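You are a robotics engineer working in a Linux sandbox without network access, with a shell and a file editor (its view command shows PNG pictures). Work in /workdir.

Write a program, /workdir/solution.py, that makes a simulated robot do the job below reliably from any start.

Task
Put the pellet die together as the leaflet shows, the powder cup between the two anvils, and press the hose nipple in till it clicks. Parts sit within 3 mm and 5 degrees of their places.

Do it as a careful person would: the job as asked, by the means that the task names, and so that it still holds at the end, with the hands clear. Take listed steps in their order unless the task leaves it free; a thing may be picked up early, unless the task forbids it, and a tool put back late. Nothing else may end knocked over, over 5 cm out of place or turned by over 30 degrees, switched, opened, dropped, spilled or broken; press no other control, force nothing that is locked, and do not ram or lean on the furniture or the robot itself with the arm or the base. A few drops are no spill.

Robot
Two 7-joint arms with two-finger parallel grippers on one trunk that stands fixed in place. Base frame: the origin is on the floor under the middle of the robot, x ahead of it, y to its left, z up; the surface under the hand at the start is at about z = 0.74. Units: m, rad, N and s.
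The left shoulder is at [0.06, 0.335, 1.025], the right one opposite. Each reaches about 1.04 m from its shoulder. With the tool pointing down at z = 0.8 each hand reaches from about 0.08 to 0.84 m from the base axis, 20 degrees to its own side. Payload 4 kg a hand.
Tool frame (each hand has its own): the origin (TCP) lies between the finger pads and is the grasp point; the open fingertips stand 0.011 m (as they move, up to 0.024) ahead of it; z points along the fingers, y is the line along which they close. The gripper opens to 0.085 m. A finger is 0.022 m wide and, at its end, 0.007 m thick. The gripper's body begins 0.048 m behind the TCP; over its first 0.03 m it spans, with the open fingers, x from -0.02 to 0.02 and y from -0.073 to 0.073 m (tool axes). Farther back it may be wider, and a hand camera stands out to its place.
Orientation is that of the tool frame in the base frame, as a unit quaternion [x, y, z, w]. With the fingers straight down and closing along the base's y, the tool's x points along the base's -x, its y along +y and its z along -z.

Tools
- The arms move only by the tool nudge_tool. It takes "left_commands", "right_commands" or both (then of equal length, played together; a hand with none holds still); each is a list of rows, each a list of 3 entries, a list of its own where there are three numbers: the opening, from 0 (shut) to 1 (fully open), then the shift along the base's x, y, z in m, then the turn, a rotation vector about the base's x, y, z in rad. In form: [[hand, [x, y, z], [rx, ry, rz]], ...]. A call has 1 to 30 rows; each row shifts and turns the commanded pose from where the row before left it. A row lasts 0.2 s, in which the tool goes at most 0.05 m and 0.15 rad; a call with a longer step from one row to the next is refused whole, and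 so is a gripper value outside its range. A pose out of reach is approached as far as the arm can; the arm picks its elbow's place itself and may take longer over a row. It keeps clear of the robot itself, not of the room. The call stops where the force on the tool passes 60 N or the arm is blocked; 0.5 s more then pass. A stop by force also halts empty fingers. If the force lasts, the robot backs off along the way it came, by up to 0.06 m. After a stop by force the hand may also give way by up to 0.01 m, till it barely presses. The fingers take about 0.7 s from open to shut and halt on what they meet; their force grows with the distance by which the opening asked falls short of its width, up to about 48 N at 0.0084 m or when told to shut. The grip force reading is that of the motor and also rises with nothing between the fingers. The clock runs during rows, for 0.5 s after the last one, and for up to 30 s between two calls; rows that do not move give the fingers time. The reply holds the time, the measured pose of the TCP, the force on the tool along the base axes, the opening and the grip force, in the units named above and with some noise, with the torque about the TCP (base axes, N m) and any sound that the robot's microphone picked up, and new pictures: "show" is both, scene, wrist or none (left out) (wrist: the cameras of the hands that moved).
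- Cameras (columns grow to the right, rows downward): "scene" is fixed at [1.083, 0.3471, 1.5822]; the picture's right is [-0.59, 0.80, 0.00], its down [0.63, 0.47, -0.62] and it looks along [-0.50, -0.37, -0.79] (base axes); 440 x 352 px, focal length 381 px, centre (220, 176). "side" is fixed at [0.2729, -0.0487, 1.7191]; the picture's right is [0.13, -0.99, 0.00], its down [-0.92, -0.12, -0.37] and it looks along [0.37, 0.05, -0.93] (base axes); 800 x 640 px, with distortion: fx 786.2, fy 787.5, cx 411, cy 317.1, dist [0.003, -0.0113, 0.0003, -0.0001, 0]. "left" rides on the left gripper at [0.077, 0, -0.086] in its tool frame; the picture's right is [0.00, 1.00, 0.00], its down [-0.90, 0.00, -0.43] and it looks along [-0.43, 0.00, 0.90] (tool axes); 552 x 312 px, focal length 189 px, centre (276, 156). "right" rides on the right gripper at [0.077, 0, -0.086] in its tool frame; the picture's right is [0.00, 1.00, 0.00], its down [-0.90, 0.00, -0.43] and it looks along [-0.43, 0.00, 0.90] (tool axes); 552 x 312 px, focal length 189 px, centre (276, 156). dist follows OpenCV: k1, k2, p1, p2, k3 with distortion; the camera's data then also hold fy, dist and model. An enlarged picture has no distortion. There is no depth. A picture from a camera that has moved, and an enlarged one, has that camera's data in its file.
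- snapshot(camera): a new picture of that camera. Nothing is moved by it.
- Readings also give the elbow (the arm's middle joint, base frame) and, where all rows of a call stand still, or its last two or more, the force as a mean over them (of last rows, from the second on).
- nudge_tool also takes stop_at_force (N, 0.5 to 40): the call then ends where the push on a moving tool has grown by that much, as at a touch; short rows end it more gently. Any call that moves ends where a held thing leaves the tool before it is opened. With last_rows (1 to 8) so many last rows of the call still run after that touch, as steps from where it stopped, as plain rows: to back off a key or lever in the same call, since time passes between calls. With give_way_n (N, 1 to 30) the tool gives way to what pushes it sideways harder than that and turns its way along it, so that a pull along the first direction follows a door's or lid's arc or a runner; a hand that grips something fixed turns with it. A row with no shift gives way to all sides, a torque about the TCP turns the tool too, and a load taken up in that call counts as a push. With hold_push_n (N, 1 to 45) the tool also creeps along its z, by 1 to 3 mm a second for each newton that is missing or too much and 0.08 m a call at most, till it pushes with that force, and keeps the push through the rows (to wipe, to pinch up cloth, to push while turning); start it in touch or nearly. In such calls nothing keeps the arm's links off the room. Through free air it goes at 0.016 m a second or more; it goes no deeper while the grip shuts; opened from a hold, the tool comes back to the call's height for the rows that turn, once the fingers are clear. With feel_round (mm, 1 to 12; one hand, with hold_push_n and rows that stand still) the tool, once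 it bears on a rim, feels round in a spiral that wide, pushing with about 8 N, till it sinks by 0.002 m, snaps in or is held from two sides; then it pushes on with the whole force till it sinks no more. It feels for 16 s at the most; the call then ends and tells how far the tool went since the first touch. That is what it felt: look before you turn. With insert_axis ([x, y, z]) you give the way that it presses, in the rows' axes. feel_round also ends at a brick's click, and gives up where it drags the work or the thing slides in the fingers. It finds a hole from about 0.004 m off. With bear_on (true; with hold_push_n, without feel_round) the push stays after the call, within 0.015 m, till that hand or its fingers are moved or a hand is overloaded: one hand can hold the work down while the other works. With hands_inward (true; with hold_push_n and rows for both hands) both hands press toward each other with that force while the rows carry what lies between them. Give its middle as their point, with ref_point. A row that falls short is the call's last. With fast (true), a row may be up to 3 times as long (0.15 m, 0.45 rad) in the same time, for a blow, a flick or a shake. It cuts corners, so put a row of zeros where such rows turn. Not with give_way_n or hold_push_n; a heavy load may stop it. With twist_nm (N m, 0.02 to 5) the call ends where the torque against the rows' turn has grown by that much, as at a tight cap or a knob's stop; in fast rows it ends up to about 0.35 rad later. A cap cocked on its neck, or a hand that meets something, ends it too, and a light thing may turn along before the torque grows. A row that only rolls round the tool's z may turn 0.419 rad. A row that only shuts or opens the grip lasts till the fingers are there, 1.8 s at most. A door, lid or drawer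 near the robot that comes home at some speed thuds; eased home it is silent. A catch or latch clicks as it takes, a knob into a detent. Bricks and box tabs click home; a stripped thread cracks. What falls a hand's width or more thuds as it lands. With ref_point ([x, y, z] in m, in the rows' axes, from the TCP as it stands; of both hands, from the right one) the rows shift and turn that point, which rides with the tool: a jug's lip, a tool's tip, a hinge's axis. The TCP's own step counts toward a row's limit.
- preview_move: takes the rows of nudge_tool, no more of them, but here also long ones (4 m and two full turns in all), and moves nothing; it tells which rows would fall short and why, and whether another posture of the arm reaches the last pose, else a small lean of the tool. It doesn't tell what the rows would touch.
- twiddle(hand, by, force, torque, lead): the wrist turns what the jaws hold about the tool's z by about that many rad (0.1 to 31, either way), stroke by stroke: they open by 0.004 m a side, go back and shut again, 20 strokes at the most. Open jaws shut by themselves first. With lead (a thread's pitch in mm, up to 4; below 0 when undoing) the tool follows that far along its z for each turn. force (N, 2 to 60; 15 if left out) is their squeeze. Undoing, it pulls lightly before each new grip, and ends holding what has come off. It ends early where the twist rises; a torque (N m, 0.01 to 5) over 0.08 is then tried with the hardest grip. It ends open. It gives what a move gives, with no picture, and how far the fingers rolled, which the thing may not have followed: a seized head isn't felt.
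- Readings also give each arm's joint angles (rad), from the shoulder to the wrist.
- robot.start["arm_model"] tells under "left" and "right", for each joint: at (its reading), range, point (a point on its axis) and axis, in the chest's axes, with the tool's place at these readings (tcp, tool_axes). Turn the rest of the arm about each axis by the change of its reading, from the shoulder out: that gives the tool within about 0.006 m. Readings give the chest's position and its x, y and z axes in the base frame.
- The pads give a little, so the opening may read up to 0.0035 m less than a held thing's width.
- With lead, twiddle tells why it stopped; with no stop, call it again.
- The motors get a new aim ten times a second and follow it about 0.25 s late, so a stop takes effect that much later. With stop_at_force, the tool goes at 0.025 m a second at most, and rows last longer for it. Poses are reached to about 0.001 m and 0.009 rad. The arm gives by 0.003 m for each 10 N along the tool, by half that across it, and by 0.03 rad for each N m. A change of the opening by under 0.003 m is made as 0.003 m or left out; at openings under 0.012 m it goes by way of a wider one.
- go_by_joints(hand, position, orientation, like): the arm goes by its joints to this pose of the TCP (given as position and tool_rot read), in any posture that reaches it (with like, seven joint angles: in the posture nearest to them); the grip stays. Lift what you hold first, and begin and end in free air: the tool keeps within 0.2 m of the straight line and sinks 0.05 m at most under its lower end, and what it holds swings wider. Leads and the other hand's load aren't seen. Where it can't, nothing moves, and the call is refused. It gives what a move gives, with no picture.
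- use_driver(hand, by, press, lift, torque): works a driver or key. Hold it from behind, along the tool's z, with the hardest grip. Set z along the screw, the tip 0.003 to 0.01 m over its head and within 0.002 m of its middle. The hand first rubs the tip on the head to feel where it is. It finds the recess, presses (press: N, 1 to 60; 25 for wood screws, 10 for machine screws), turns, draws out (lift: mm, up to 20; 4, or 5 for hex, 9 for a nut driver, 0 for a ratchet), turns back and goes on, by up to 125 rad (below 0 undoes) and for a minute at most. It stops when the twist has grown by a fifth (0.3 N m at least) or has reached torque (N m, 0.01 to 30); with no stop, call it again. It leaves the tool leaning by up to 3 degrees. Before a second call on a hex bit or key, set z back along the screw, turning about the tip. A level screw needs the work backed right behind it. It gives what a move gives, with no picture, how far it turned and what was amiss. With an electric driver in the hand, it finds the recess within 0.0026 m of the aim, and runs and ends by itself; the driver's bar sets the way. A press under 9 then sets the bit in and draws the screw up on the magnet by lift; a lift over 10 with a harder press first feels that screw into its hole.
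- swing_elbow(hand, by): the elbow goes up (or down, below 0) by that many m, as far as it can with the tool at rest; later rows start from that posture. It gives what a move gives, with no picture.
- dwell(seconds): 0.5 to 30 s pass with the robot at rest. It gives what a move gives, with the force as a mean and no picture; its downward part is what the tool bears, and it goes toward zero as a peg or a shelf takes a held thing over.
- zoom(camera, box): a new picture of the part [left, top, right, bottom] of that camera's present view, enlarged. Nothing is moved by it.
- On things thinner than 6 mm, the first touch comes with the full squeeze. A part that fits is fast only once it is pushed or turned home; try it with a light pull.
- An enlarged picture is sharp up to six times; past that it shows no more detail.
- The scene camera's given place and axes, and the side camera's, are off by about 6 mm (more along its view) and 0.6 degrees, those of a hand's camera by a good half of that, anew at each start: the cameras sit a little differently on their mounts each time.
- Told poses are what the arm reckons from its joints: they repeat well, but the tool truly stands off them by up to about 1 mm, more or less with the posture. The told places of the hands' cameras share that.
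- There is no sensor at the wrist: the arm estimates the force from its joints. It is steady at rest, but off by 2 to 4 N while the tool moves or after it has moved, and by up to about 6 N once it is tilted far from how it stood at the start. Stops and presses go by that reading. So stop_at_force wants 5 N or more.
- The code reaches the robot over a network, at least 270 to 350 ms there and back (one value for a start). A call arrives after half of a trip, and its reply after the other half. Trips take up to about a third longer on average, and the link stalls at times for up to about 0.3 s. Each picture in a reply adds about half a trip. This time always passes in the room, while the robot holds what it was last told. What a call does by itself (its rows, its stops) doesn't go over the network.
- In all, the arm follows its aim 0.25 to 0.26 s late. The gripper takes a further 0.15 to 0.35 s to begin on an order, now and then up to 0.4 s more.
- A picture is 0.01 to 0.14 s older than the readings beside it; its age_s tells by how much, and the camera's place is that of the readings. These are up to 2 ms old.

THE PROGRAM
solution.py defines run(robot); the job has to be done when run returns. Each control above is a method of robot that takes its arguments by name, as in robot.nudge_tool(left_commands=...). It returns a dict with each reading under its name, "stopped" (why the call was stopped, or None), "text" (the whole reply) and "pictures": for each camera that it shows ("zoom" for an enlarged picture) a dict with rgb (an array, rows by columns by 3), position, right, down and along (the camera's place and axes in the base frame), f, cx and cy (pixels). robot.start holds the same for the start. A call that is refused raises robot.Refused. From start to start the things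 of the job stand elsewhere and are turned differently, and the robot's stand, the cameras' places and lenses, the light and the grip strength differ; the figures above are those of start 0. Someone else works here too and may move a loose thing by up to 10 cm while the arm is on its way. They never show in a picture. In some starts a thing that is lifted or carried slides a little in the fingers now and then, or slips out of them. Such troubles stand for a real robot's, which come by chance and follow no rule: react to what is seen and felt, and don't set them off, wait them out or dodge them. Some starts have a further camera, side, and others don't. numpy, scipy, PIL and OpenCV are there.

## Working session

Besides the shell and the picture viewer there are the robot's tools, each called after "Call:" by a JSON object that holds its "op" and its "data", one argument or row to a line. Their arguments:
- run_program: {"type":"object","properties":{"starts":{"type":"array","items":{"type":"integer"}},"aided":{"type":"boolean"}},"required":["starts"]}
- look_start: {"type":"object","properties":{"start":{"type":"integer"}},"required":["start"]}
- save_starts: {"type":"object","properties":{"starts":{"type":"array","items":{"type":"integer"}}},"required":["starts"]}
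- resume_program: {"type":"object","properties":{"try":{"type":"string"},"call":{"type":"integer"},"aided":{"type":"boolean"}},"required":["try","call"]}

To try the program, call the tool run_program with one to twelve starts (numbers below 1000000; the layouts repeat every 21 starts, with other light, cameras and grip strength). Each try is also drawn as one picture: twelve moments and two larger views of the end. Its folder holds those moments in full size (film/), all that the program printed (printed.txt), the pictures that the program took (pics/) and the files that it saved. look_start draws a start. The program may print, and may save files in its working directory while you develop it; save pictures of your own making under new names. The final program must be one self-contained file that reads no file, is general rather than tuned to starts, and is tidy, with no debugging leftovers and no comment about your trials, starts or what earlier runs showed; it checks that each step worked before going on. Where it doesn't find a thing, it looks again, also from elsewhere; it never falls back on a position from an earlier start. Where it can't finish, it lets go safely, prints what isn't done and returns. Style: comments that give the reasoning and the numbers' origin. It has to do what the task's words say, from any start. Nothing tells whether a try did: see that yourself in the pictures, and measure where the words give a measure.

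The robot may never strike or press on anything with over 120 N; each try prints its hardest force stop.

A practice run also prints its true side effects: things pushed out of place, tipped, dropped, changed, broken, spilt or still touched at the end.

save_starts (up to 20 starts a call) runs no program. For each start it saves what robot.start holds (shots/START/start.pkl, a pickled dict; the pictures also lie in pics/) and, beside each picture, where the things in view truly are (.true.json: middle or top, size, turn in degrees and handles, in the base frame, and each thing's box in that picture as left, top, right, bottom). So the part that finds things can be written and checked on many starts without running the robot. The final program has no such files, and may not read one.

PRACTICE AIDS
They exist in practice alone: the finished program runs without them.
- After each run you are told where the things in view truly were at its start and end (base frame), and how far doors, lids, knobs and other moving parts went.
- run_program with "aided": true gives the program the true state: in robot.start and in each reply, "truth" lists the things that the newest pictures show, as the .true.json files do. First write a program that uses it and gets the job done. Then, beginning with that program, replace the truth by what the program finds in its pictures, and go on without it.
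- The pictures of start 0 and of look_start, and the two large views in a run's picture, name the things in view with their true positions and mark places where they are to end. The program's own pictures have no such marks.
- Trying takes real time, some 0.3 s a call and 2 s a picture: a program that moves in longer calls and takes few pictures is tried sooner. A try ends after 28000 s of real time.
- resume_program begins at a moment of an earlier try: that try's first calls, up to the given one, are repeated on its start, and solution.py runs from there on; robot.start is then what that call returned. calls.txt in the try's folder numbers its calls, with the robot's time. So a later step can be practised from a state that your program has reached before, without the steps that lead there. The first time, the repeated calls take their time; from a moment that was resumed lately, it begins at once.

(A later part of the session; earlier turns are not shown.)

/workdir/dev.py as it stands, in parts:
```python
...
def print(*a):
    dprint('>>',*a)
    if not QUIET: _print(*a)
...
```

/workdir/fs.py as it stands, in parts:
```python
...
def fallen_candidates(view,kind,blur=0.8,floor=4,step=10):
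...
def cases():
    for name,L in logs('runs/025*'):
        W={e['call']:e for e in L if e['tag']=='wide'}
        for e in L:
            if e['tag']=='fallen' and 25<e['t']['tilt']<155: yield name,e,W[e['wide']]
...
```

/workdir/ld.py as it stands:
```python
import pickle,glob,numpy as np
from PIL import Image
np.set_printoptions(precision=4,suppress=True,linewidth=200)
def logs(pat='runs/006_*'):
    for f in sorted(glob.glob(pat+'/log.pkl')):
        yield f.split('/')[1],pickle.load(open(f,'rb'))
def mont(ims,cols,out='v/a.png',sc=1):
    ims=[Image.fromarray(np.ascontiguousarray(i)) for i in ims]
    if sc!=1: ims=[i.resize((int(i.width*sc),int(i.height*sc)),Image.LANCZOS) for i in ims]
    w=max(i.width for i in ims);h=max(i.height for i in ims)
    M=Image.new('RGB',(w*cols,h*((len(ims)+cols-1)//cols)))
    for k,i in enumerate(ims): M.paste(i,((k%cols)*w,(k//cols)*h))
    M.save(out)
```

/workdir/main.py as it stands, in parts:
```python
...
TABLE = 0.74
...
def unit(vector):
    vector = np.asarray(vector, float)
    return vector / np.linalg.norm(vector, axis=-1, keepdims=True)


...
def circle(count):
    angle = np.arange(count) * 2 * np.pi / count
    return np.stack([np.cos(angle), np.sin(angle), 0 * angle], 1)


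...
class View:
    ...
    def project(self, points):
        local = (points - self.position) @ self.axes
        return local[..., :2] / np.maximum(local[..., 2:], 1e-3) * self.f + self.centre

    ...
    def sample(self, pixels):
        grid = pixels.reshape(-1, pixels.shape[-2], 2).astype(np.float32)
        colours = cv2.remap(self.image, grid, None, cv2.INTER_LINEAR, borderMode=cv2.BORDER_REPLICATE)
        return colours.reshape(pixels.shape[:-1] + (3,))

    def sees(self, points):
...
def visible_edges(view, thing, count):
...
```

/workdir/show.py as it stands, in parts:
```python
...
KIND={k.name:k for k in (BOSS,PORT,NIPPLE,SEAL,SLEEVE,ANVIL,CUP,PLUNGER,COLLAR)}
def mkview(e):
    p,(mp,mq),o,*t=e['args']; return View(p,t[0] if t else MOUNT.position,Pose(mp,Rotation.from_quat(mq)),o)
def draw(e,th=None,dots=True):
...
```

```bash
cd /workdir && kill -- -$(cat /tmp/bash_jobs.1000/d5e92217e68d/pid); cat > t10.py <<'E'
from fs import *
CS=list(cases()); ims=[]
for i in (1,2,12,14,30,45):
    name,e,w=CS[i]; v=mkview(w); C=fallen_candidates(v,KIND[e['kind']]); im=draw(w)
    for k,t in enumerate(C[:12]):
        for p in v.project(visible_edges(v,t,24)[0]) if visible_edges(v,t,24) else []: im[int(np.clip(round(p[1]),0,311)),int(np.clip(round(p[0]),0,551))]=(255,0,255)
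        cv2.putText(im,f'{t.support:.2f}',tuple(int(x) for x in v.project(t.middle)+[12,0]),0,.35,(0,0,0),1)
    cv2.circle(im,tuple(int(x) for x in v.project(np.array(e['t']['centre']))),30,(0,255,0),1); cv2.putText(im,e['kind'],(100,16),0,.5,(255,0,0),1)
    ims.append(im)
mont(ims,3,'v/a.png',1)
E
time python t10.py
```

```text
real	0m33.560s
user	1m1.308s
sys	0m0.506s
```

View /workdir/v/a.png

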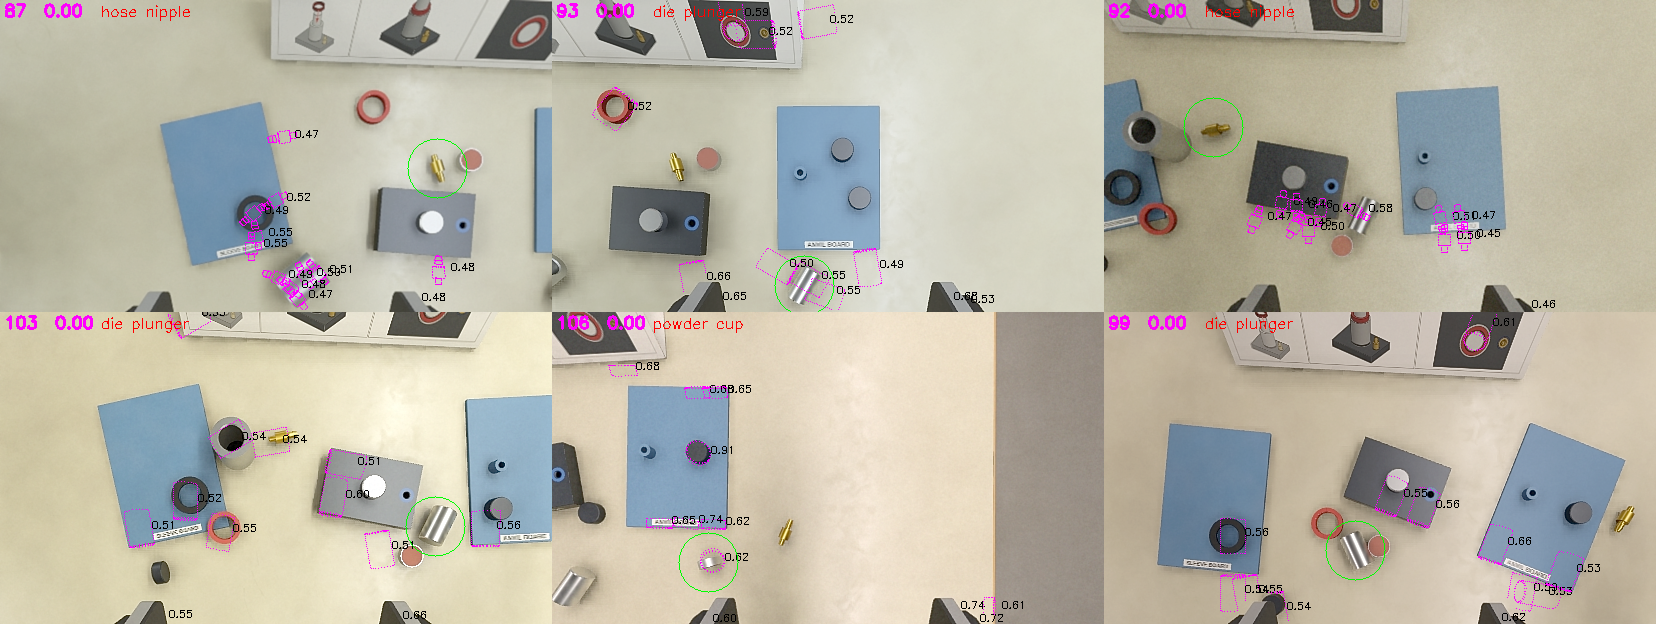

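```bash
cd /workdir && cat > fs.py <<'E'
from show import *
import time,main
def table_grid(view,level,pitch):
    ray = view.axes @ np.r_[view.size / 2 - view.centre, view.f]
    middle = view.position + ray * (level - view.position[2]) / ray[2]
    return middle + np.mgrid[-0.24:0.3:pitch, -0.35:0.35:pitch, :1][..., 0].transpose(1, 2, 0)
def blobs(view,kind,dbg=False):
    plane=table_grid(view,TABLE+kind.radius,0.002)
    picture=view.sample(view.project(plane))
    seen=view.sees(plane)
    around=cv2.medianBlur(picture.astype(np.uint8),41)
    odd=np.minimum(*(np.linalg.norm(picture-plain,axis=2) for plain in (around,np.median(picture[seen],axis=0))))
    odd=np.minimum(odd/40,1)**2*seen*(picture[...,2]<1.25*picture[...,0]+5)
    score=cv2.GaussianBlur(odd,(0,0),np.hypot(kind.radius,kind.height/2)/0.002/2.2)
    peaks=(score==cv2.dilate(score,np.ones((15,15))))&(score>0.08)
    P=plane[peaks][np.argsort(-score[peaks])]
    return (P,np.sort(score[peaks])[::-1],odd) if dbg else P
def cases():
    for name,L in logs('runs/025*'):
        W={e['call']:e for e in L if e['tag']=='wide'}
        for e in L:
            if e['tag']=='fallen' and 25<e['t']['tilt']<155: yield name,e,W[e['wide']]
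if __name__=='__main__':
    R=[];ims=[]
    for i,(name,e,w) in enumerate(cases()):
        v=mkview(w); K=KIND[e['kind']]; c=np.array(e['t']['centre'])
        P,S,odd=blobs(v,K,True)
        d=np.linalg.norm(np.cross(c-v.position,unit(P-v.position)),axis=1); k=d.argmin()
        R.append((K.name.split()[-1],d[k]*1e3,S[k],len(P)))
        if i in (2,14,30,45): ims.append(np.dstack([(odd[::-1,::-1]*255).astype(np.uint8)]*3).copy()); [cv2.circle(ims[-1],(int((table_grid(v,.756,.002)[-1,-1,1]-p[1])/.002),int((table_grid(v,.756,.002)[-1,-1,0]-p[0])/.002)),3,(255,0,0),-1) for p in P]
    for k in sorted({r[0] for r in R}): print('  ',k,' '.join(f'{r[1]:.0f}({r[2]:.2f}/{r[3]})' for r in R if r[0]==k))
    mont(ims,4,'v/a.png',1.1)
E
time python fs.py
```

```text
   anvil 6(0.95/29) 3(0.96/31) 5(0.94/27) 9(0.88/24) 7(0.91/36)
   collar 2(0.97/20) 3(0.95/29)
   cup 4(0.86/26) 6(0.88/24) 6(0.62/28) 9(0.81/18)
   nipple 3(0.72/29) 3(0.70/27) 2(0.66/40) 45(0.98/24) 7(0.81/26) 4(0.79/25) 5(0.77/31) 4(0.78/32) 4(0.71/19) 2(0.60/23) 3(0.72/17) 4(0.73/23) 2(0.71/29) 2(0.60/26) 3(0.74/21) 4(0.59/28) 5(0.72/16) 6(0.50/24) 3(0.58/11) 3(0.84/39) 6(0.66/15) 5(0.72/18) 8(0.73/29) 22(0.84/24) 5(0.75/32)
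   plunger 2(0.74/16) 10(0.59/28) 3(0.49/12) 7(0.65/20) 5(0.84/20) 44(0.82/11) 11(0.79/23) 7(0.71/24) 7(0.83/13) 13(0.72/18) 6(0.70/20) 6(0.69/18) 8(0.77/11) 9(0.79/15) 2(0.83/17) 12(0.85/27) 2(0.60/23) 3(0.66/15) 8(0.67/14)
   sleeve 9(0.73/15) 26(0.46/18) 24(0.61/13) 13(0.73/16) 8(0.72/18) 3(0.56/15) 4(0.58/18) 4(0.63/11) 4(0.68/6) 10(0.65/12) 7(0.71/14) 16(0.67/16) 3(0.64/17) 11(0.70/16) 3(0.67/13)
real	0m5.577s
user	0m4.947s
sys	0m0.402s
```

View /workdir/v/a.png

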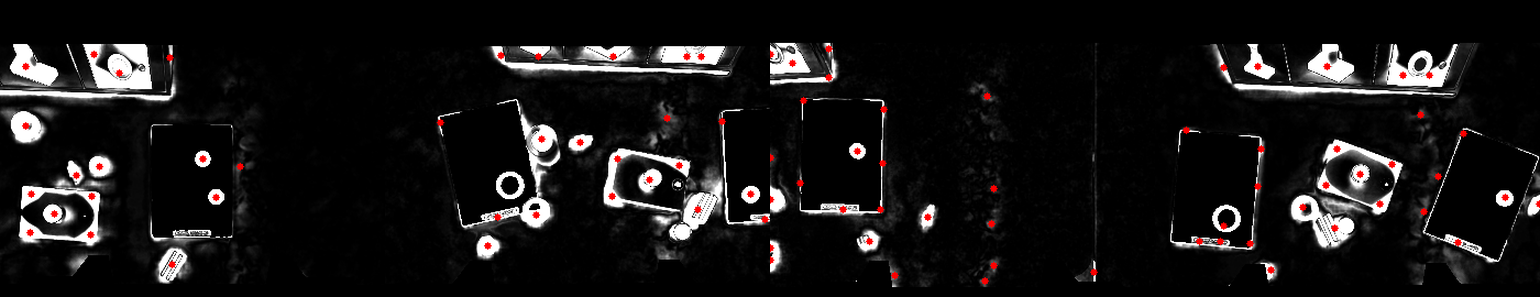

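```bash
cd /workdir && ls && wc -l main.py dev.py fs.py && sed -n 1,330p main.py
```

```text
aid.py
cal.pkl
cal.py
dev.py
ed.py
ev.py
fs.py
ik.py
ld.py
lg
lib0.py
log.txt
lst.py
lst2.py
main.py
main_old.py
main_v2.py
main_v3.py
mont.py
pics
runs
scen1.py
scen2.py
shots
show.py
solution.py
start0
t1.py
t10.py
t2.py
t3.py
t4.py
t5.py
t6.py
t7.py
t8.py
t9.py
v
vis.py
  938 main.py
   88 dev.py
   32 fs.py
 1058 total
import re
from dataclasses import dataclass, replace

import cv2
import numpy as np
from scipy.spatial.transform import Rotation

UP = np.array([0.0, 0.0, 1.0])
STILL = [0.0, 0.0, 0.0]
TABLE = 0.74
BOARD = 0.006
FULL_OPENING = 0.085
WRIST = 0.3095
QUARTER = np.pi / 2


@dataclass(frozen=True)
class Kind:
    name: str
    radius: float
    height: float
    rings: tuple
    colour: str
    face: float
    depth: float = 0.0
    squeeze: float = 0.0
    wall: float = 0.0
    shape: tuple = ()

    @property
    def flanks(self):
        chamfer = self.rings[0][1]
        return self.shape or (((self.radius, chamfer), (self.radius, self.height - chamfer)),)


BOSS = Kind("die base", 0.016, 0.036, ((0.01455, 0), (0.016, 0.0015)), "grey", 0.008)
PORT = Kind("hose port", 0.01, 0.022, ((0.01, 0), (0.00525, 0)), "blue", 0.0078)
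NIPPLE = Kind("hose nipple", 0.008, 0.041, ((0.008, 0.015), (0.00355, 0), (0.00195, 0)), "brass", 0.0055, 0.026, 0.016,
              shape=(((0.00355, 0), (0.0047, 0.006)), ((0.004, 0.006), (0.0047, 0.011)),
                     ((0.008, 0.015), (0.008, 0.031)), ((0.004, 0.031), (0.004, 0.0405))))
SEAL = Kind("base seal", 0.026, 0.005, ((0.026, 0), (0.0174, 0), (0.0164, 0.001)), "grey", 0.0215, 0.0055, 0.0125, 0.0125)
SLEEVE = Kind("die sleeve", 0.026, 0.058, ((0.026, 0), (0.01785, 0), (0.01625, 0.0016)), "grey", 0.022, 0.025, 0.012)
ANVIL = Kind("die anvil", 0.016, 0.014, ((0.016, 0.001), (0.015, 0)), "grey", 0.008, 0.0072, 0.006)
CUP = Kind("powder cup", 0.016, 0.012, ((0.016, 0), (0.0151, 0)), "red", 0.008, 0.0064, 0.0035)
PLUNGER = Kind("die plunger", 0.016, 0.05, ((0.016, 0.0012), (0.0148, 0)), "grey", 0.008, 0.025, 0.012)
COLLAR = Kind("sealing collar", 0.023, 0.01, ((0.023, 0), (0.01735, 0), (0.0163, 0.001)), "red", 0.02, 0.0075, 0.005)


@dataclass(frozen=True)
class Place:
    kind: Kind
    level: float
    guide: "Place" = None


ON_BOSS, ON_PORT = Place(BOSS, 0.014), Place(PORT, 0.0)
NIPPLE_STEP = Place(NIPPLE, 0.031, ON_PORT)
SLEEVE_STEP = Place(SLEEVE, 0.063, ON_BOSS)
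PLUNGER_STEP = Place(PLUNGER, 0.104, SLEEVE_STEP)
STEPS = [NIPPLE_STEP, Place(SEAL, 0.005, ON_BOSS), SLEEVE_STEP,
         Place(ANVIL, 0.028, SLEEVE_STEP), Place(CUP, 0.040, SLEEVE_STEP), Place(ANVIL, 0.054, SLEEVE_STEP),
         PLUNGER_STEP, Place(COLLAR, 0.073, PLUNGER_STEP)]
PORT_OFFSET = 0.051
PRESSES = {NIPPLE: ((18, 24, 30, 36, 42), (36, 42, 45)), SEAL: ((15, 25), (25, 35), (35, 42))}


@dataclass(eq=False)
class Thing:
    kind: Kind
    top: np.ndarray
    axis: np.ndarray
    support: float = 0.0

    @property
    def foot(self):
        return self.top - self.axis * self.kind.height

    @property
    def middle(self):
        return self.top - self.axis * self.kind.height / 2

    @property
    def lean(self):
        return np.degrees(np.arccos(np.clip(self.axis[2], -1, 1)))

    @property
    def fallen(self):
        return self.lean > 25

    @property
    def lying(self):
        return 25 < self.lean < 155

    def extent(self, direction):
        along = min(abs(self.axis @ direction), 1.0)
        return 2 * self.kind.radius * np.sqrt(1 - along ** 2) + self.kind.height * along

    def flipped(self):
        return replace(self, top=self.foot, axis=-self.axis)

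    def raised(self, height):
        return replace(self, top=self.top + height * UP)


@dataclass(frozen=True)
class Pose:
    position: np.ndarray
    rotation: Rotation

    def apply(self, points):
        return self.position + self.rotation.apply(points)

    def inverse(self):
        back = self.rotation.inv()
        return Pose(-back.apply(self.position), back)

    def carry(self, thing):
        return replace(thing, top=self.apply(thing.top), axis=self.rotation.apply(thing.axis))

    def shifted(self, shift):
        return Pose(self.position + shift, self.rotation)

    def toward(self, other, share):
        turn = (other.rotation * self.rotation.inv()).as_rotvec()
        return Pose(self.position + share * (other.position - self.position),
                    Rotation.from_rotvec(share * turn) * self.rotation)

    @property
    def forward(self):
        return unit(self.rotation.apply([1.0, 0, 0]) * [1, 1, 0])

    @property
    def heading(self):
        return np.arctan2(self.forward[1], self.forward[0])


class Trouble(Exception):
    pass


def unit(vector):
    vector = np.asarray(vector, float)
    return vector / np.linalg.norm(vector, axis=-1, keepdims=True)


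def apart(a, b):
    return np.linalg.norm(a[..., :2] - b[..., :2], axis=-1)


def swing(a, b):
    cross = np.cross(a, b)
    sine = np.linalg.norm(cross)
    return Rotation.from_rotvec(cross * np.arctan2(sine, a @ b) / max(sine, 1e-12))


def attitude(heading, tilt):
    return Rotation.from_euler("ZYX", [heading, -tilt, np.pi])


def fingertip(opening):
    return 0.011 + np.sqrt(0.0575 ** 2 - (opening / 2 - 0.0057) ** 2) - 0.044


def circle(count):
    angle = np.arange(count) * 2 * np.pi / count
    return np.stack([np.cos(angle), np.sin(angle), 0 * angle], 1)


# ---------------------------------------------------------------- pictures

REACH = (4, 3, 3, 2, 2)
PITCH = np.radians(25.48)
MOUNT = Pose(np.array([0.0768, 0, -0.0862]), Rotation.from_matrix(
    np.array([[0, 1, 0], [-np.cos(PITCH), 0, -np.sin(PITCH)], [-np.sin(PITCH), 0, np.cos(PITCH)]]).T))


def tool_rotation(picture):
    return Rotation.from_matrix(np.array([picture["right"], picture["down"], picture["along"]]).T) * MOUNT.rotation.inv()


class View:
    def __init__(self, picture, told, mount, opening):
        rotation = tool_rotation(picture)
        self.tool = Pose(picture["position"] - rotation.apply(told), rotation)
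        self.set_mount(mount)
        self.opening = opening
        self.f = picture["f"]
        self.centre = np.array([picture["cx"], picture["cy"]]) - 0.5
        self.image = cv2.GaussianBlur(picture["rgb"].astype(np.float32), (0, 0), 0.8)
        self.size = np.array(self.image.shape[1::-1])

    def set_mount(self, mount):
        self.position = self.tool.apply(mount.position)
        self.axes = (self.tool.rotation * mount.rotation).as_matrix()

    def project(self, points):
        local = (points - self.position) @ self.axes
        return local[..., :2] / np.maximum(local[..., 2:], 1e-3) * self.f + self.centre

    def pixel(self, point):
        return (point - self.position) @ self.axes[:, 2] / self.f

    def sample(self, pixels):
        grid = pixels.reshape(-1, pixels.shape[-2], 2).astype(np.float32)
        colours = cv2.remap(self.image, grid, None, cv2.INTER_LINEAR, borderMode=cv2.BORDER_REPLICATE)
        return colours.reshape(pixels.shape[:-1] + (3,))

    def sees(self, points):
        pixels = self.project(points)
        seen = np.all((pixels > 2) & (pixels < self.size - 3), axis=-1)
        turn = self.tool.rotation.as_matrix()
        eye = (self.position - self.tool.position) @ turn
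        ray = (points - self.position) @ turn + 1e-9
        half, tip = self.opening / 2, fingertip(self.opening)
        boxes = [([-0.04, -0.075, -0.15], [0.022, 0.075, -0.048])]
        for side in (-1, 1):
            boxes.append(([-0.012, side * (half - 0.001), -0.05], [0.012, side * (half + 0.009), tip + 0.001]))
            boxes.append(([-0.015, side * (half + 0.002), -0.05], [0.015, side * (half + 0.025), tip - 0.02]))
        for corner, opposite in boxes:
            a, b = (corner - eye) / ray, (opposite - eye) / ray
            enter, leave = np.minimum(a, b).max(-1), np.maximum(a, b).min(-1)
            seen &= ~((enter < leave) & (enter < 1) & (leave > 0))
        return seen

    def outline(self, points, tangents):
        pixels = self.project(points)
        along = unit(self.project(points + 1e-4 * tangents) - pixels)
        return pixels, along[:, ::-1] * [1, -1]

    def edges(self, pixels, normals, reach):
        steps = np.arange(-reach - 1, reach + 1.01, 0.5)
        colours = self.sample(pixels[:, None] + steps[:, None] * normals[:, None])
        slope = np.linalg.norm(colours[:, 2:] - colours[:, :-2], axis=2)
        before, middle, after = slope[:, :-2], slope[:, 1:-1], slope[:, 2:]
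        steps = steps[2:-2]
        peak = (middle >= before) & (middle >= after)
        best = np.argmax(peak * np.sqrt(middle) * np.exp(-(steps / reach) ** 2), axis=1)
        a, b, c = (part[np.arange(len(best)), best] for part in (before, middle, after))
        vertex = np.clip(0.25 * (a - c) / np.minimum(a - 2 * b + c, -1e-3), -0.25, 0.25)
        return steps[best] + vertex, b * peak.any(1)


def fit_outline(view, outline, start, spread, expected=None):
    x, spread = np.array(start, float), np.array(spread)
    expected = start if expected is None else expected
    for reach in REACH:
        pixels, normals = outline(x)
        offset, strength = view.edges(pixels, normals, reach)
        jacobian = np.stack([((outline(x + d)[0] - pixels) * normals).sum(1) / 1e-5
                             for d in np.eye(len(x)) * 1e-5], 1)
        step = np.zeros(len(x))
        for _ in range(5):
            weight = np.minimum(strength / 10, 1) / (1 + ((offset - jacobian @ step) * 5 / reach) ** 2)
            step = np.linalg.solve(jacobian.T @ (jacobian * weight[:, None]) + np.diag(spread ** -2),
                                   jacobian.T @ (weight * offset) + (expected - x) / spread ** 2)
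        x += step
    return x, (np.abs(offset - jacobian @ step) < 0.8) & (strength > 3)


def fit_mount(view):
    share = np.linspace(0, 1, 24)[:, None]
    points, tangents = [], []
    for y in (-view.opening / 2, view.opening / 2):
        for a, b in np.array([[[-0.006, y, 0.011], [0.005, y, 0.011]], [[-0.011, y, 0.006], [-0.011, y, -0.016]]]):
            points.append(a + share * (b - a))
            tangents.append(0 * share + unit(b - a))
    points, tangents = np.vstack(points), np.vstack(tangents)
    shifts = np.mgrid[-10:11, -10:11, -13:14].reshape(3, -1).T * 1e-3
    outward = np.sign(points[:, 1:2]) * [0, 0.0008, 0]
    turn = view.tool.rotation.as_matrix().T
    gap, pad = (view.sample(view.project(view.tool.position + (points + side * outward - shifts[:, None]) @ turn))
                for side in (-1, 1))
    start = np.r_[shifts[(gap - pad).mean((1, 2)).argmax()], STILL]

    def mount(x):
        return Pose(MOUNT.position + x[:3], Rotation.from_rotvec(x[3:]) * MOUNT.rotation)

    def outline(x):
        view.set_mount(mount(x))
        return view.outline(view.tool.apply(points), view.tool.rotation.apply(tangents))

    x, on_edge = fit_outline(view, outline, start, [0.004] * 6, np.zeros(6))
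    return mount(x), on_edge.mean()


def visible_edges(view, thing, count):
    axis, sight = thing.axis, view.position - thing.top
    out = swing(UP, axis).apply(circle(count))
    edges = [(depth, radius * out, np.cross(axis, out)) for radius, depth in thing.kind.rings if sight @ axis > 0]
    sight -= (sight @ axis) * axis
    for ends in thing.kind.flanks if thing.lying else ():
        for radius, depth in ends:
            near = out[out @ sight > radius]
            edges.append((depth, radius * near, np.cross(axis, near)))
        radii, depths = np.linspace(*ends, int(count * (ends[1][1] - ends[0][1]) / 0.08) + 4)[1:-1].T[..., None]
        graze = np.arccos(min(radii.mean() / np.linalg.norm(sight), 1))
        for side in Rotation.from_rotvec([graze * axis, -graze * axis]).apply(unit(sight)):
            edges.append((depths, radii * side, axis + 0 * depths))
    points = np.vstack([thing.top - depth * axis + radial for depth, radial, _ in edges])
    seen = view.sees(points)
    return (points[seen], np.vstack([tangent for *_, tangent in edges])[seen]) if seen.mean() > 0.3 else None


def rough_fits(view, guess, sideways, deep):
    if not (edges := visible_edges(view, guess, 40)):
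        return []
    pixels, normals = view.outline(*edges)
    middle, size = view.project(guess.top), view.pixel(guess.top)
    distance = np.linalg.norm(guess.top - view.position)
    stride = max(0.0004 / size, 1.0)
    steps = np.arange(-round(sideways / size / stride), round(sideways / size / stride) + 1) * stride
    shifts = np.stack(np.meshgrid(steps, steps), -1).reshape(-1, 1, 2)
    trials = []
    for further in np.arange(-round(deep / 0.002), round(deep / 0.002) + 1) * 0.002:
        moved = middle + (pixels - middle) * distance / (distance + further) + shifts
        across = view.sample(moved + 0.8 * stride * normals) - view.sample(moved - 0.8 * stride * normals)
        score = ((across ** 2).sum(2) ** 0.25).mean(1)
        ray = guess.top + view.axes[:, :2] @ shifts[score.argmax(), 0] * size - view.position
        trials.append((score.max(), replace(guess, top=view.position + ray * (1 + further / distance))))
    return [thing for _, thing in sorted(trials, key=lambda trial: -trial[0])]


def fine_fit(view, start, lean):
    if not (edges := visible_edges(view, start, 96)):
        return replace(start, support=0.0)
    across = swing(UP, start.axis).apply(np.eye(3)[:2])

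    def motion(x):
        turn = Rotation.from_rotvec(x[3:] @ across)
        return Pose(start.top + x[:3] - turn.apply(start.top), turn)
```

```bash
cd /workdir && sed -n 330,700p main.py
```

```text
        return Pose(start.top + x[:3] - turn.apply(start.top), turn)

    def outline(x):
        moved = motion(x)
        return view.outline(moved.apply(edges[0]), moved.rotation.apply(edges[1]))

    x, on_edge = fit_outline(view, outline, np.zeros(5), [0.005] * 3 + [lean] * 2)
    return replace(motion(x).carry(start), support=on_edge.mean())


def colour_fits(view, thing):
    kind = thing.kind
    face = thing.top - kind.rings[0][1] * thing.axis + kind.face * swing(UP, thing.axis).apply(circle(24))
    red, green, blue = colour = np.median(view.sample(view.project(face)[None])[0], axis=0)
    shares = {"red": red - green, "brass": green - blue, "blue": blue - red, "grey": 0.18 * (colour.max() + 30)}
    return max(shares, key=shares.get) == kind.colour


def measure(view, guess, sideways=0.005, deep=0.01, lean=0.1):
    if guess.kind is not NIPPLE and (view.position - guess.middle) @ guess.axis < 0:
        seen = measure(view, guess.flipped(), sideways, deep, lean)
        return seen and seen.flipped()
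    fits = [fine_fit(view, start, lean) for start in [guess] + rough_fits(view, guess, sideways, deep)[:6]]
    if lean > 0.05 and max(fit.support for fit in fits) < 0.75:
        for slope in np.vstack([0.13 * circle(6), 0.26 * circle(10)]):
            leaning = replace(guess, axis=swing(UP, guess.axis).apply(unit(UP + slope)))
            fits += [fine_fit(view, start, lean) for start in rough_fits(view, leaning, sideways, deep)[:1]]
    best = max(fits, key=lambda fit: fit.support)
    return best if best.support > 0.55 else None


def candidates(view, kind, level):
    depth = kind.rings[0][1]
    ray = view.axes @ np.r_[view.size / 2 - view.centre, view.f]
    middle = view.position + ray * (level - depth - view.position[2]) / ray[2]
    plane = middle + np.mgrid[-0.24:0.3:0.001, -0.35:0.35:0.001, :1][..., 0].transpose(1, 2, 0)
    along_x, along_y = np.gradient(view.sample(view.project(plane)), axis=(0, 1))
    grain = ((along_x + 1j * along_y) ** 2).sum(2)
    grain /= np.abs(grain) + 4
    u, v = np.mgrid[-30:31, -30:31]
    pattern = sum(np.exp(2j * np.arctan2(v, u) - (np.hypot(u, v) - 1000 * radius) ** 2)
                  for radius, below in kind.rings if abs(below - depth) < 0.003)
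    pattern /= np.abs(pattern).sum()
    score = cv2.filter2D(grain.real, -1, pattern.real) + cv2.filter2D(grain.imag, -1, pattern.imag)
    peaks = (score == cv2.dilate(score, np.ones((15, 15)))) & (score > 0.45)
    things = [Thing(kind, point + depth * UP, UP) for point in plane[peaks][np.argsort(-score[peaks])]]
    return [thing for thing in things if view.sees(thing.top[None])[0] and colour_fits(view, thing)]


# ---------------------------------------------------------------- hands

POSTURE = [-0.25, 0.4, -0.7, 1.55, 0.5, 0.95, -0.6]


def hand_points(opening):
    tip, half = fingertip(opening), opening / 2
    points = []
    for back, thick, wide in ((0, 0.007, 0.011), (0.012, 0.008, 0.011), (0.022, 0.013, 0.012), (0.035, 0.018, 0.014),
                              (0.05, 0.03, 0.019), (0.07, 0.036, 0.02), (0.09, 0.036, 0.02)):
        points += [[x, side * (half + y), tip - back] for side in (-1, 1)
                   for x in (-wide, 0, wide) for y in (0, thick / 2, thick)]
    points += [MOUNT.position + [x, y, 0.012] for x in (-0.02, 0.02) for y in (-0.02, 0.02)]
    return np.array(points)


class Hand:
    def __init__(self, robot, side, sounds):
        self.robot, self.side, self.sounds = robot, side, sounds
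        self.sign = 1 if side == "left" else -1
        self.model = robot.start["arm_model"][side]
        self.shoulder = (np.array(robot.start["chest position"])
                         + np.array(self.model["point"][1]) @ np.array(robot.start["chest axes"]))
        self.mount = MOUNT
        self.held = self.origin = self.width = None
        self.heading, self.tilt = 0.0, np.radians(25)
        self.read(robot.start)
        picture = robot.start["pictures"][side]
        self.told = tool_rotation(picture).inv().apply(picture["position"] - self.pose.position)
        self.aim = self.pose
        self.asked = FULL_OPENING

    def read(self, reply):
        self.pose = Pose(np.array(reply[f"{self.side}_position"]), Rotation.from_quat(reply[f"{self.side}_tool_rot"]))
        self.opening = reply[f"{self.side}_opening"]

    def send(self, steps, **options):
        rows = [[float(np.clip(self.asked / FULL_OPENING, 0, 1)), list(shift), list(turn)] for shift, turn in steps]
        reply = self.robot.nudge_tool(**{f"{self.side}_commands": rows}, **options)
        self.read(reply)
        self.sounds += re.findall(r"\w+", " ".join(re.findall(r"heard:(.*)", reply["text"])))
        if self.held and "left the tool" in (reply["stopped"] or ""):
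            self.aim = self.pose
            self.lose()
        return reply["stopped"]

    def move(self, *poses, stride=0.03, **options):
        steps, last = [], self.aim
        for pose in poses:
            shift = pose.position - last.position
            turn = (pose.rotation * last.rotation.inv()).as_rotvec()
            count = int(max(np.linalg.norm(shift) / stride, np.linalg.norm(turn) / 0.13)) + 1
            steps += [(shift / count, turn / count)] * count
            last = pose
        stopped = any(self.send(steps[first:first + 30], **options) for first in range(0, len(steps), 30))
        miss = np.linalg.norm(self.pose.position - last.position)
        arrived = not stopped and miss < 0.003
        self.aim = last.toward(self.pose, 0.4) if arrived else self.pose
        return arrived

    def settle(self, pose):
        for _ in range(3):
            if apart(self.pose.position, pose.position) > 0.0004:
                self.move(pose)

    def lower(self, pose, force=7):
        self.move(pose, stride=0.003, stop_at_force=force)
        return self.pose.position[2] - pose.position[2]

    def rise(self, height):
        goal = self.pose.shifted(height * UP)
        if not any(self.move(goal, stride=0.01) for _ in range(3)):
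            raise Trouble(f"the {self.side} hand cannot get up")

    def push(self, force, **options):
        self.send([(STILL, STILL)] * 10, hold_push_n=force, insert_axis=[0, 0, -1], **options)
        self.aim = self.pose

    def grip(self, opening):
        self.asked = opening
        self.send([(STILL, STILL)])

    def take_posture(self, pose):
        self.read(self.robot.go_by_joints(hand=self.side, position=pose.position.tolist(),
                                          orientation=pose.rotation.as_quat().tolist(), like=POSTURE))
        self.aim = self.pose

    def bearing(self, thing):
        return np.arctan2(*(thing.top - self.shoulder)[1::-1])

    def stretch(self, pose):
        return np.linalg.norm(pose.apply([0, 0, -WRIST]) - self.shoulder)

    def zoom(self, middle, times):
        half = np.array([276, 156]) / times
        middle = np.clip(middle, half, [552, 312] - half)
        box = np.clip(np.r_[middle - half, middle + half], 0, [552, 312, 552, 312])
        picture = self.robot.zoom(camera=self.side, box=box.tolist())["pictures"]["zoom"]
        return View(picture, self.told, self.mount, self.opening)

    def look(self, thing, margin=0.01):
        kind = thing.kind
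        target, size = ((thing.middle, np.hypot(kind.radius, kind.height / 2)) if thing.fallen
                        else (thing.top - 0.5 * kind.rings[0][1] * UP, kind.radius))
        local = self.mount.inverse().apply(self.pose.inverse().apply(target))
        f = self.robot.start["pictures"][self.side]["f"]
        times = np.clip(156 * local[2] / f / (size + margin), 1, 6)
        return self.zoom(np.array([276, 156]) + f * local[:2] / local[2], times)

    def measure(self, guess, **ranges):
        return measure(self.look(guess), guess, **ranges)

    def calibrate(self):
        self.mount, support = fit_mount(self.zoom([276, 212], 2.5))
        return support > 0.7

    def check_hold(self):
        if self.opening < (0.003 if self.width == self.held.kind.wall else self.width - 0.0016):
            self.lose()
        expected = self.pose.carry(self.held)
        if expected.fallen:
            return
        for slide in (0.0, 0.009, 0.018):
            view = self.look(expected.raised(-slide))
            if seen := measure(view, view.tool.carry(self.held).raised(-slide)):
                self.held = view.tool.inverse().carry(seen)
                return

    def lose(self):
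        lost, self.held = self.held, None
        raise Trouble(f"the {lost.kind.name} has slipped out of the fingers")

    def let_go(self):
        self.held = None
        self.grip(self.width + 0.008)

    def outline(self):
        points = hand_points(min(self.opening, self.asked))
        if self.held:
            rim = swing(UP, self.held.axis).apply(circle(8)) * self.held.kind.radius
            points = np.vstack([points, self.held.foot + rim, self.held.top + rim])
        return points


def top_grasp(thing, heading, tilt):
    kind, frame = thing.kind, swing(UP, thing.axis)
    width = kind.wall or 2 * kind.radius
    rotation = frame * attitude(heading, tilt)
    offset = [0.008 if kind.wall else 0.005, width / 2 - kind.radius, kind.depth]
    corner = thing.top - (frame * Rotation.from_euler("z", heading)).apply(offset)
    return Pose(corner - rotation.apply([-0.011, 0, fingertip(width)]), rotation), width


def side_grasp(thing, heading, tilt):
    width = 2 * thing.kind.radius
    if thing.lying:
        along = np.arctan2(thing.axis[1], thing.axis[0])
        quarters = round((heading - along) / QUARTER)
        heading, width = along + quarters * QUARTER, thing.kind.height if quarters % 2 else width
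    rotation = attitude(heading, tilt)
    room = thing.extent(UP) / 2 - 0.002
    back = room / 2
    aside = min((room - back * np.cos(tilt)) / np.sin(tilt) - 0.011, 0)
    return Pose(thing.middle - rotation.apply([aside, 0, fingertip(width) - back]), rotation), width


def grasp(thing, heading, tilt):
    return (side_grasp if thing.fallen else top_grasp)(thing, heading, tilt)


def best_heading(hand, thing, tilt, others, room):
    bearing = hand.bearing(thing)
    options = []
    for off in np.radians(np.arange(-70, 71, 7)):
        pose, width = grasp(thing, bearing + off, tilt)
        off = (pose.heading - bearing + np.pi) % (2 * np.pi) - np.pi if thing.fallen else off
        placed = pose.apply(hand_points(width + room))
        clear = min([np.maximum(apart(placed, other.top) - other.kind.radius, placed[:, 2] - other.top[2]).min()
                     for other in others], default=1)
        stretch = max(hand.stretch(pose), hand.stretch(pose.shifted((0.88 - pose.position[2]) * UP)))
        cost = off ** 2 + 2 * (max(0.008 - clear, 0) / 0.004) ** 2 + (max(stretch - 0.70, 0) / 0.01) ** 2
        if thing.lying and width == thing.kind.height:
            cost += 1.5 + abs(thing.lean - 90) / 5
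        options.append((cost, bearing + off))
    return min(options)


# ---------------------------------------------------------------- the job

FAR, NEAR = 25, 8
STATIONS = [(0.25, FAR), (-0.2, FAR), (0.22, NEAR), (-0.22, NEAR), (0.05, FAR), (0.42, FAR), (-0.38, FAR), (-0.02, NEAR),
            (0.42, NEAR), (-0.42, NEAR)]


def station(y, tilt):
    rotation = attitude(0, np.radians(tilt))
    return Pose(np.array([0.465, y, 1.34]) + rotation.apply([0, 0, WRIST]), rotation)


class Job:
    def __init__(self, robot):
        self.sounds = []
        self.hands = [Hand(robot, "left", self.sounds), Hand(robot, "right", self.sounds)]
        self.hand = self.hands[0]
        self.loose = []
        self.done = []
        self.centre = self.port = None

    def seat(self, place):
        return Thing(place.kind, (self.port if place.kind in (PORT, NIPPLE) else self.centre) + place.level * UP, UP)

    @property
    def clicked(self):
        return [sound for sound in self.sounds if sound in ("snap", "click", "pop")][-1:] in (["snap"], ["click"])

    # ---- getting about

    def headroom(self, pose):
        tallest = max([TABLE + BOARD + SLEEVE.height] + [self.seat(step).top[2] for step in self.done if self.centre is not None])
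        return max(tallest + 0.014 - pose.apply(self.hand.outline())[:, 2].min(), 0.0)

    def travel(self, goal):
        start = self.hand.aim
        height = max(pose.position[2] + self.headroom(pose) for pose in (start, goal))
        way = [pose.shifted((height - pose.position[2]) * UP) for pose in (start, goal)] + [goal]
        if not self.headroom(start):
            way = way[1:]
        if not self.hand.move(*way) and not (apart(self.hand.pose.position, goal.position) < 0.01 and self.hand.move(goal)):
            raise Trouble(f"the {self.hand.side} hand was held up on its way")

    def park(self):
        rest = Pose(np.array([0.56, 0.4 * self.hand.sign, 0.98]), attitude(0, np.radians(16)))
        if apart(self.hand.pose.position, rest.position) > 0.02:
            self.travel(rest)

    def use(self, hand):
        if hand is not self.hand:
            self.park()
            self.hand = hand

    def look_over(self, thing):
        hand = self.hand
        rotation = attitude(hand.heading, min(hand.tilt, np.radians(44)))
        pose = Pose((thing.middle if thing.fallen else thing.top) + 0.15 * UP - rotation.apply(hand.mount.position), rotation)
        if hand.held:
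            gap = (thing.top - pose.apply(hand.held.foot)) @ pose.forward - thing.kind.radius - hand.held.kind.radius
            pose = pose.shifted(min(gap - 0.008, 0) * pose.forward)
        pose = pose.shifted(max(thing.top[2] + 0.014 - pose.apply(hand.outline())[:, 2].min(), 0) * UP)
        self.travel(pose.shifted(self.headroom(pose) * UP))

    # ---- finding things

    def view_from(self, y, tilt):
        if not self.hand.held:
            self.use(self.hands[y < 0])
            self.hand.asked = FULL_OPENING
        self.travel(station(y, tilt))
        return self.hand.zoom([276, 101], 1.53)

    def search(self, view, kind, lowest, highest, known=()):
        tries = 0
        for guess in candidates(view, kind, min(lowest + 0.012, (lowest + highest) / 2)):
            ray = unit(guess.top - view.position)
            if any(np.linalg.norm(np.cross(other.top - view.position, ray)) < other.kind.radius for other in known):
                continue
            if abs(guess.top[1] - view.position[1]) > 0.3 or (tries := tries + 1) > 6:
                continue
            seen = self.hand.measure(guess, deep=0.018)
            if seen and seen.support > 0.65 and lowest < seen.top[2] < highest:
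                yield seen

    def spot_die(self, view):
        beside = NIPPLE_STEP if self.done else ON_PORT
        middle = next((step for step in (PLUNGER_STEP, SLEEVE_STEP) if step in self.done), ON_BOSS)

        def search(place):
            level = TABLE + PORT.height + place.level
            return self.search(view, place.kind, level - 0.008, level + 0.008)

        for port in search(beside):
            for centre in search(middle):
                if abs(apart(port.top, centre.top) - PORT_OFFSET) < 0.005:
                    self.port, self.centre = (np.r_[thing.top[:2], TABLE + PORT.height] for thing in (port, centre))
                    return True
        return False

    def find_die(self):
        for y, tilt in (0.08, FAR), (0.02, NEAR), (0.18, FAR):
            if self.spot_die(self.view_from(y * self.hand.sign, tilt)):
                return
        raise Trouble("the die base is not to be seen")

    def survey(self, needed):
        wanted = [step.kind for step in STEPS if step not in self.done]

        def missing(kind):
            return wanted.count(kind) - sum(thing.kind is kind for thing in self.loose)

        self.loose = []
        for number, where in enumerate(STATIONS):
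            if number >= 2 and not missing(needed):
                break
            view = self.view_from(*where)
            if self.centre is None and not self.spot_die(view):
                self.find_die()
                view = self.view_from(*where)
            for kind in (SLEEVE, SEAL, COLLAR, CUP, NIPPLE, PLUNGER, ANVIL):
                if missing(kind):
                    known = self.loose + [self.seat(place) for place in [ON_BOSS] + self.done]
                    lowest = TABLE + kind.height - 0.006
                    for thing in self.search(view, kind, lowest, lowest + 0.034, known):
                        self.loose.append(thing)
                        if not missing(kind):
                            break
        if missing(needed):
            raise Trouble(f"the {needed.name} is not to be seen")

    # ---- the steps

    def beside_seat(self, step):
        return self.loose + ([self.seat(NIPPLE_STEP)] if self.done else [self.seat(ON_BOSS)])
```

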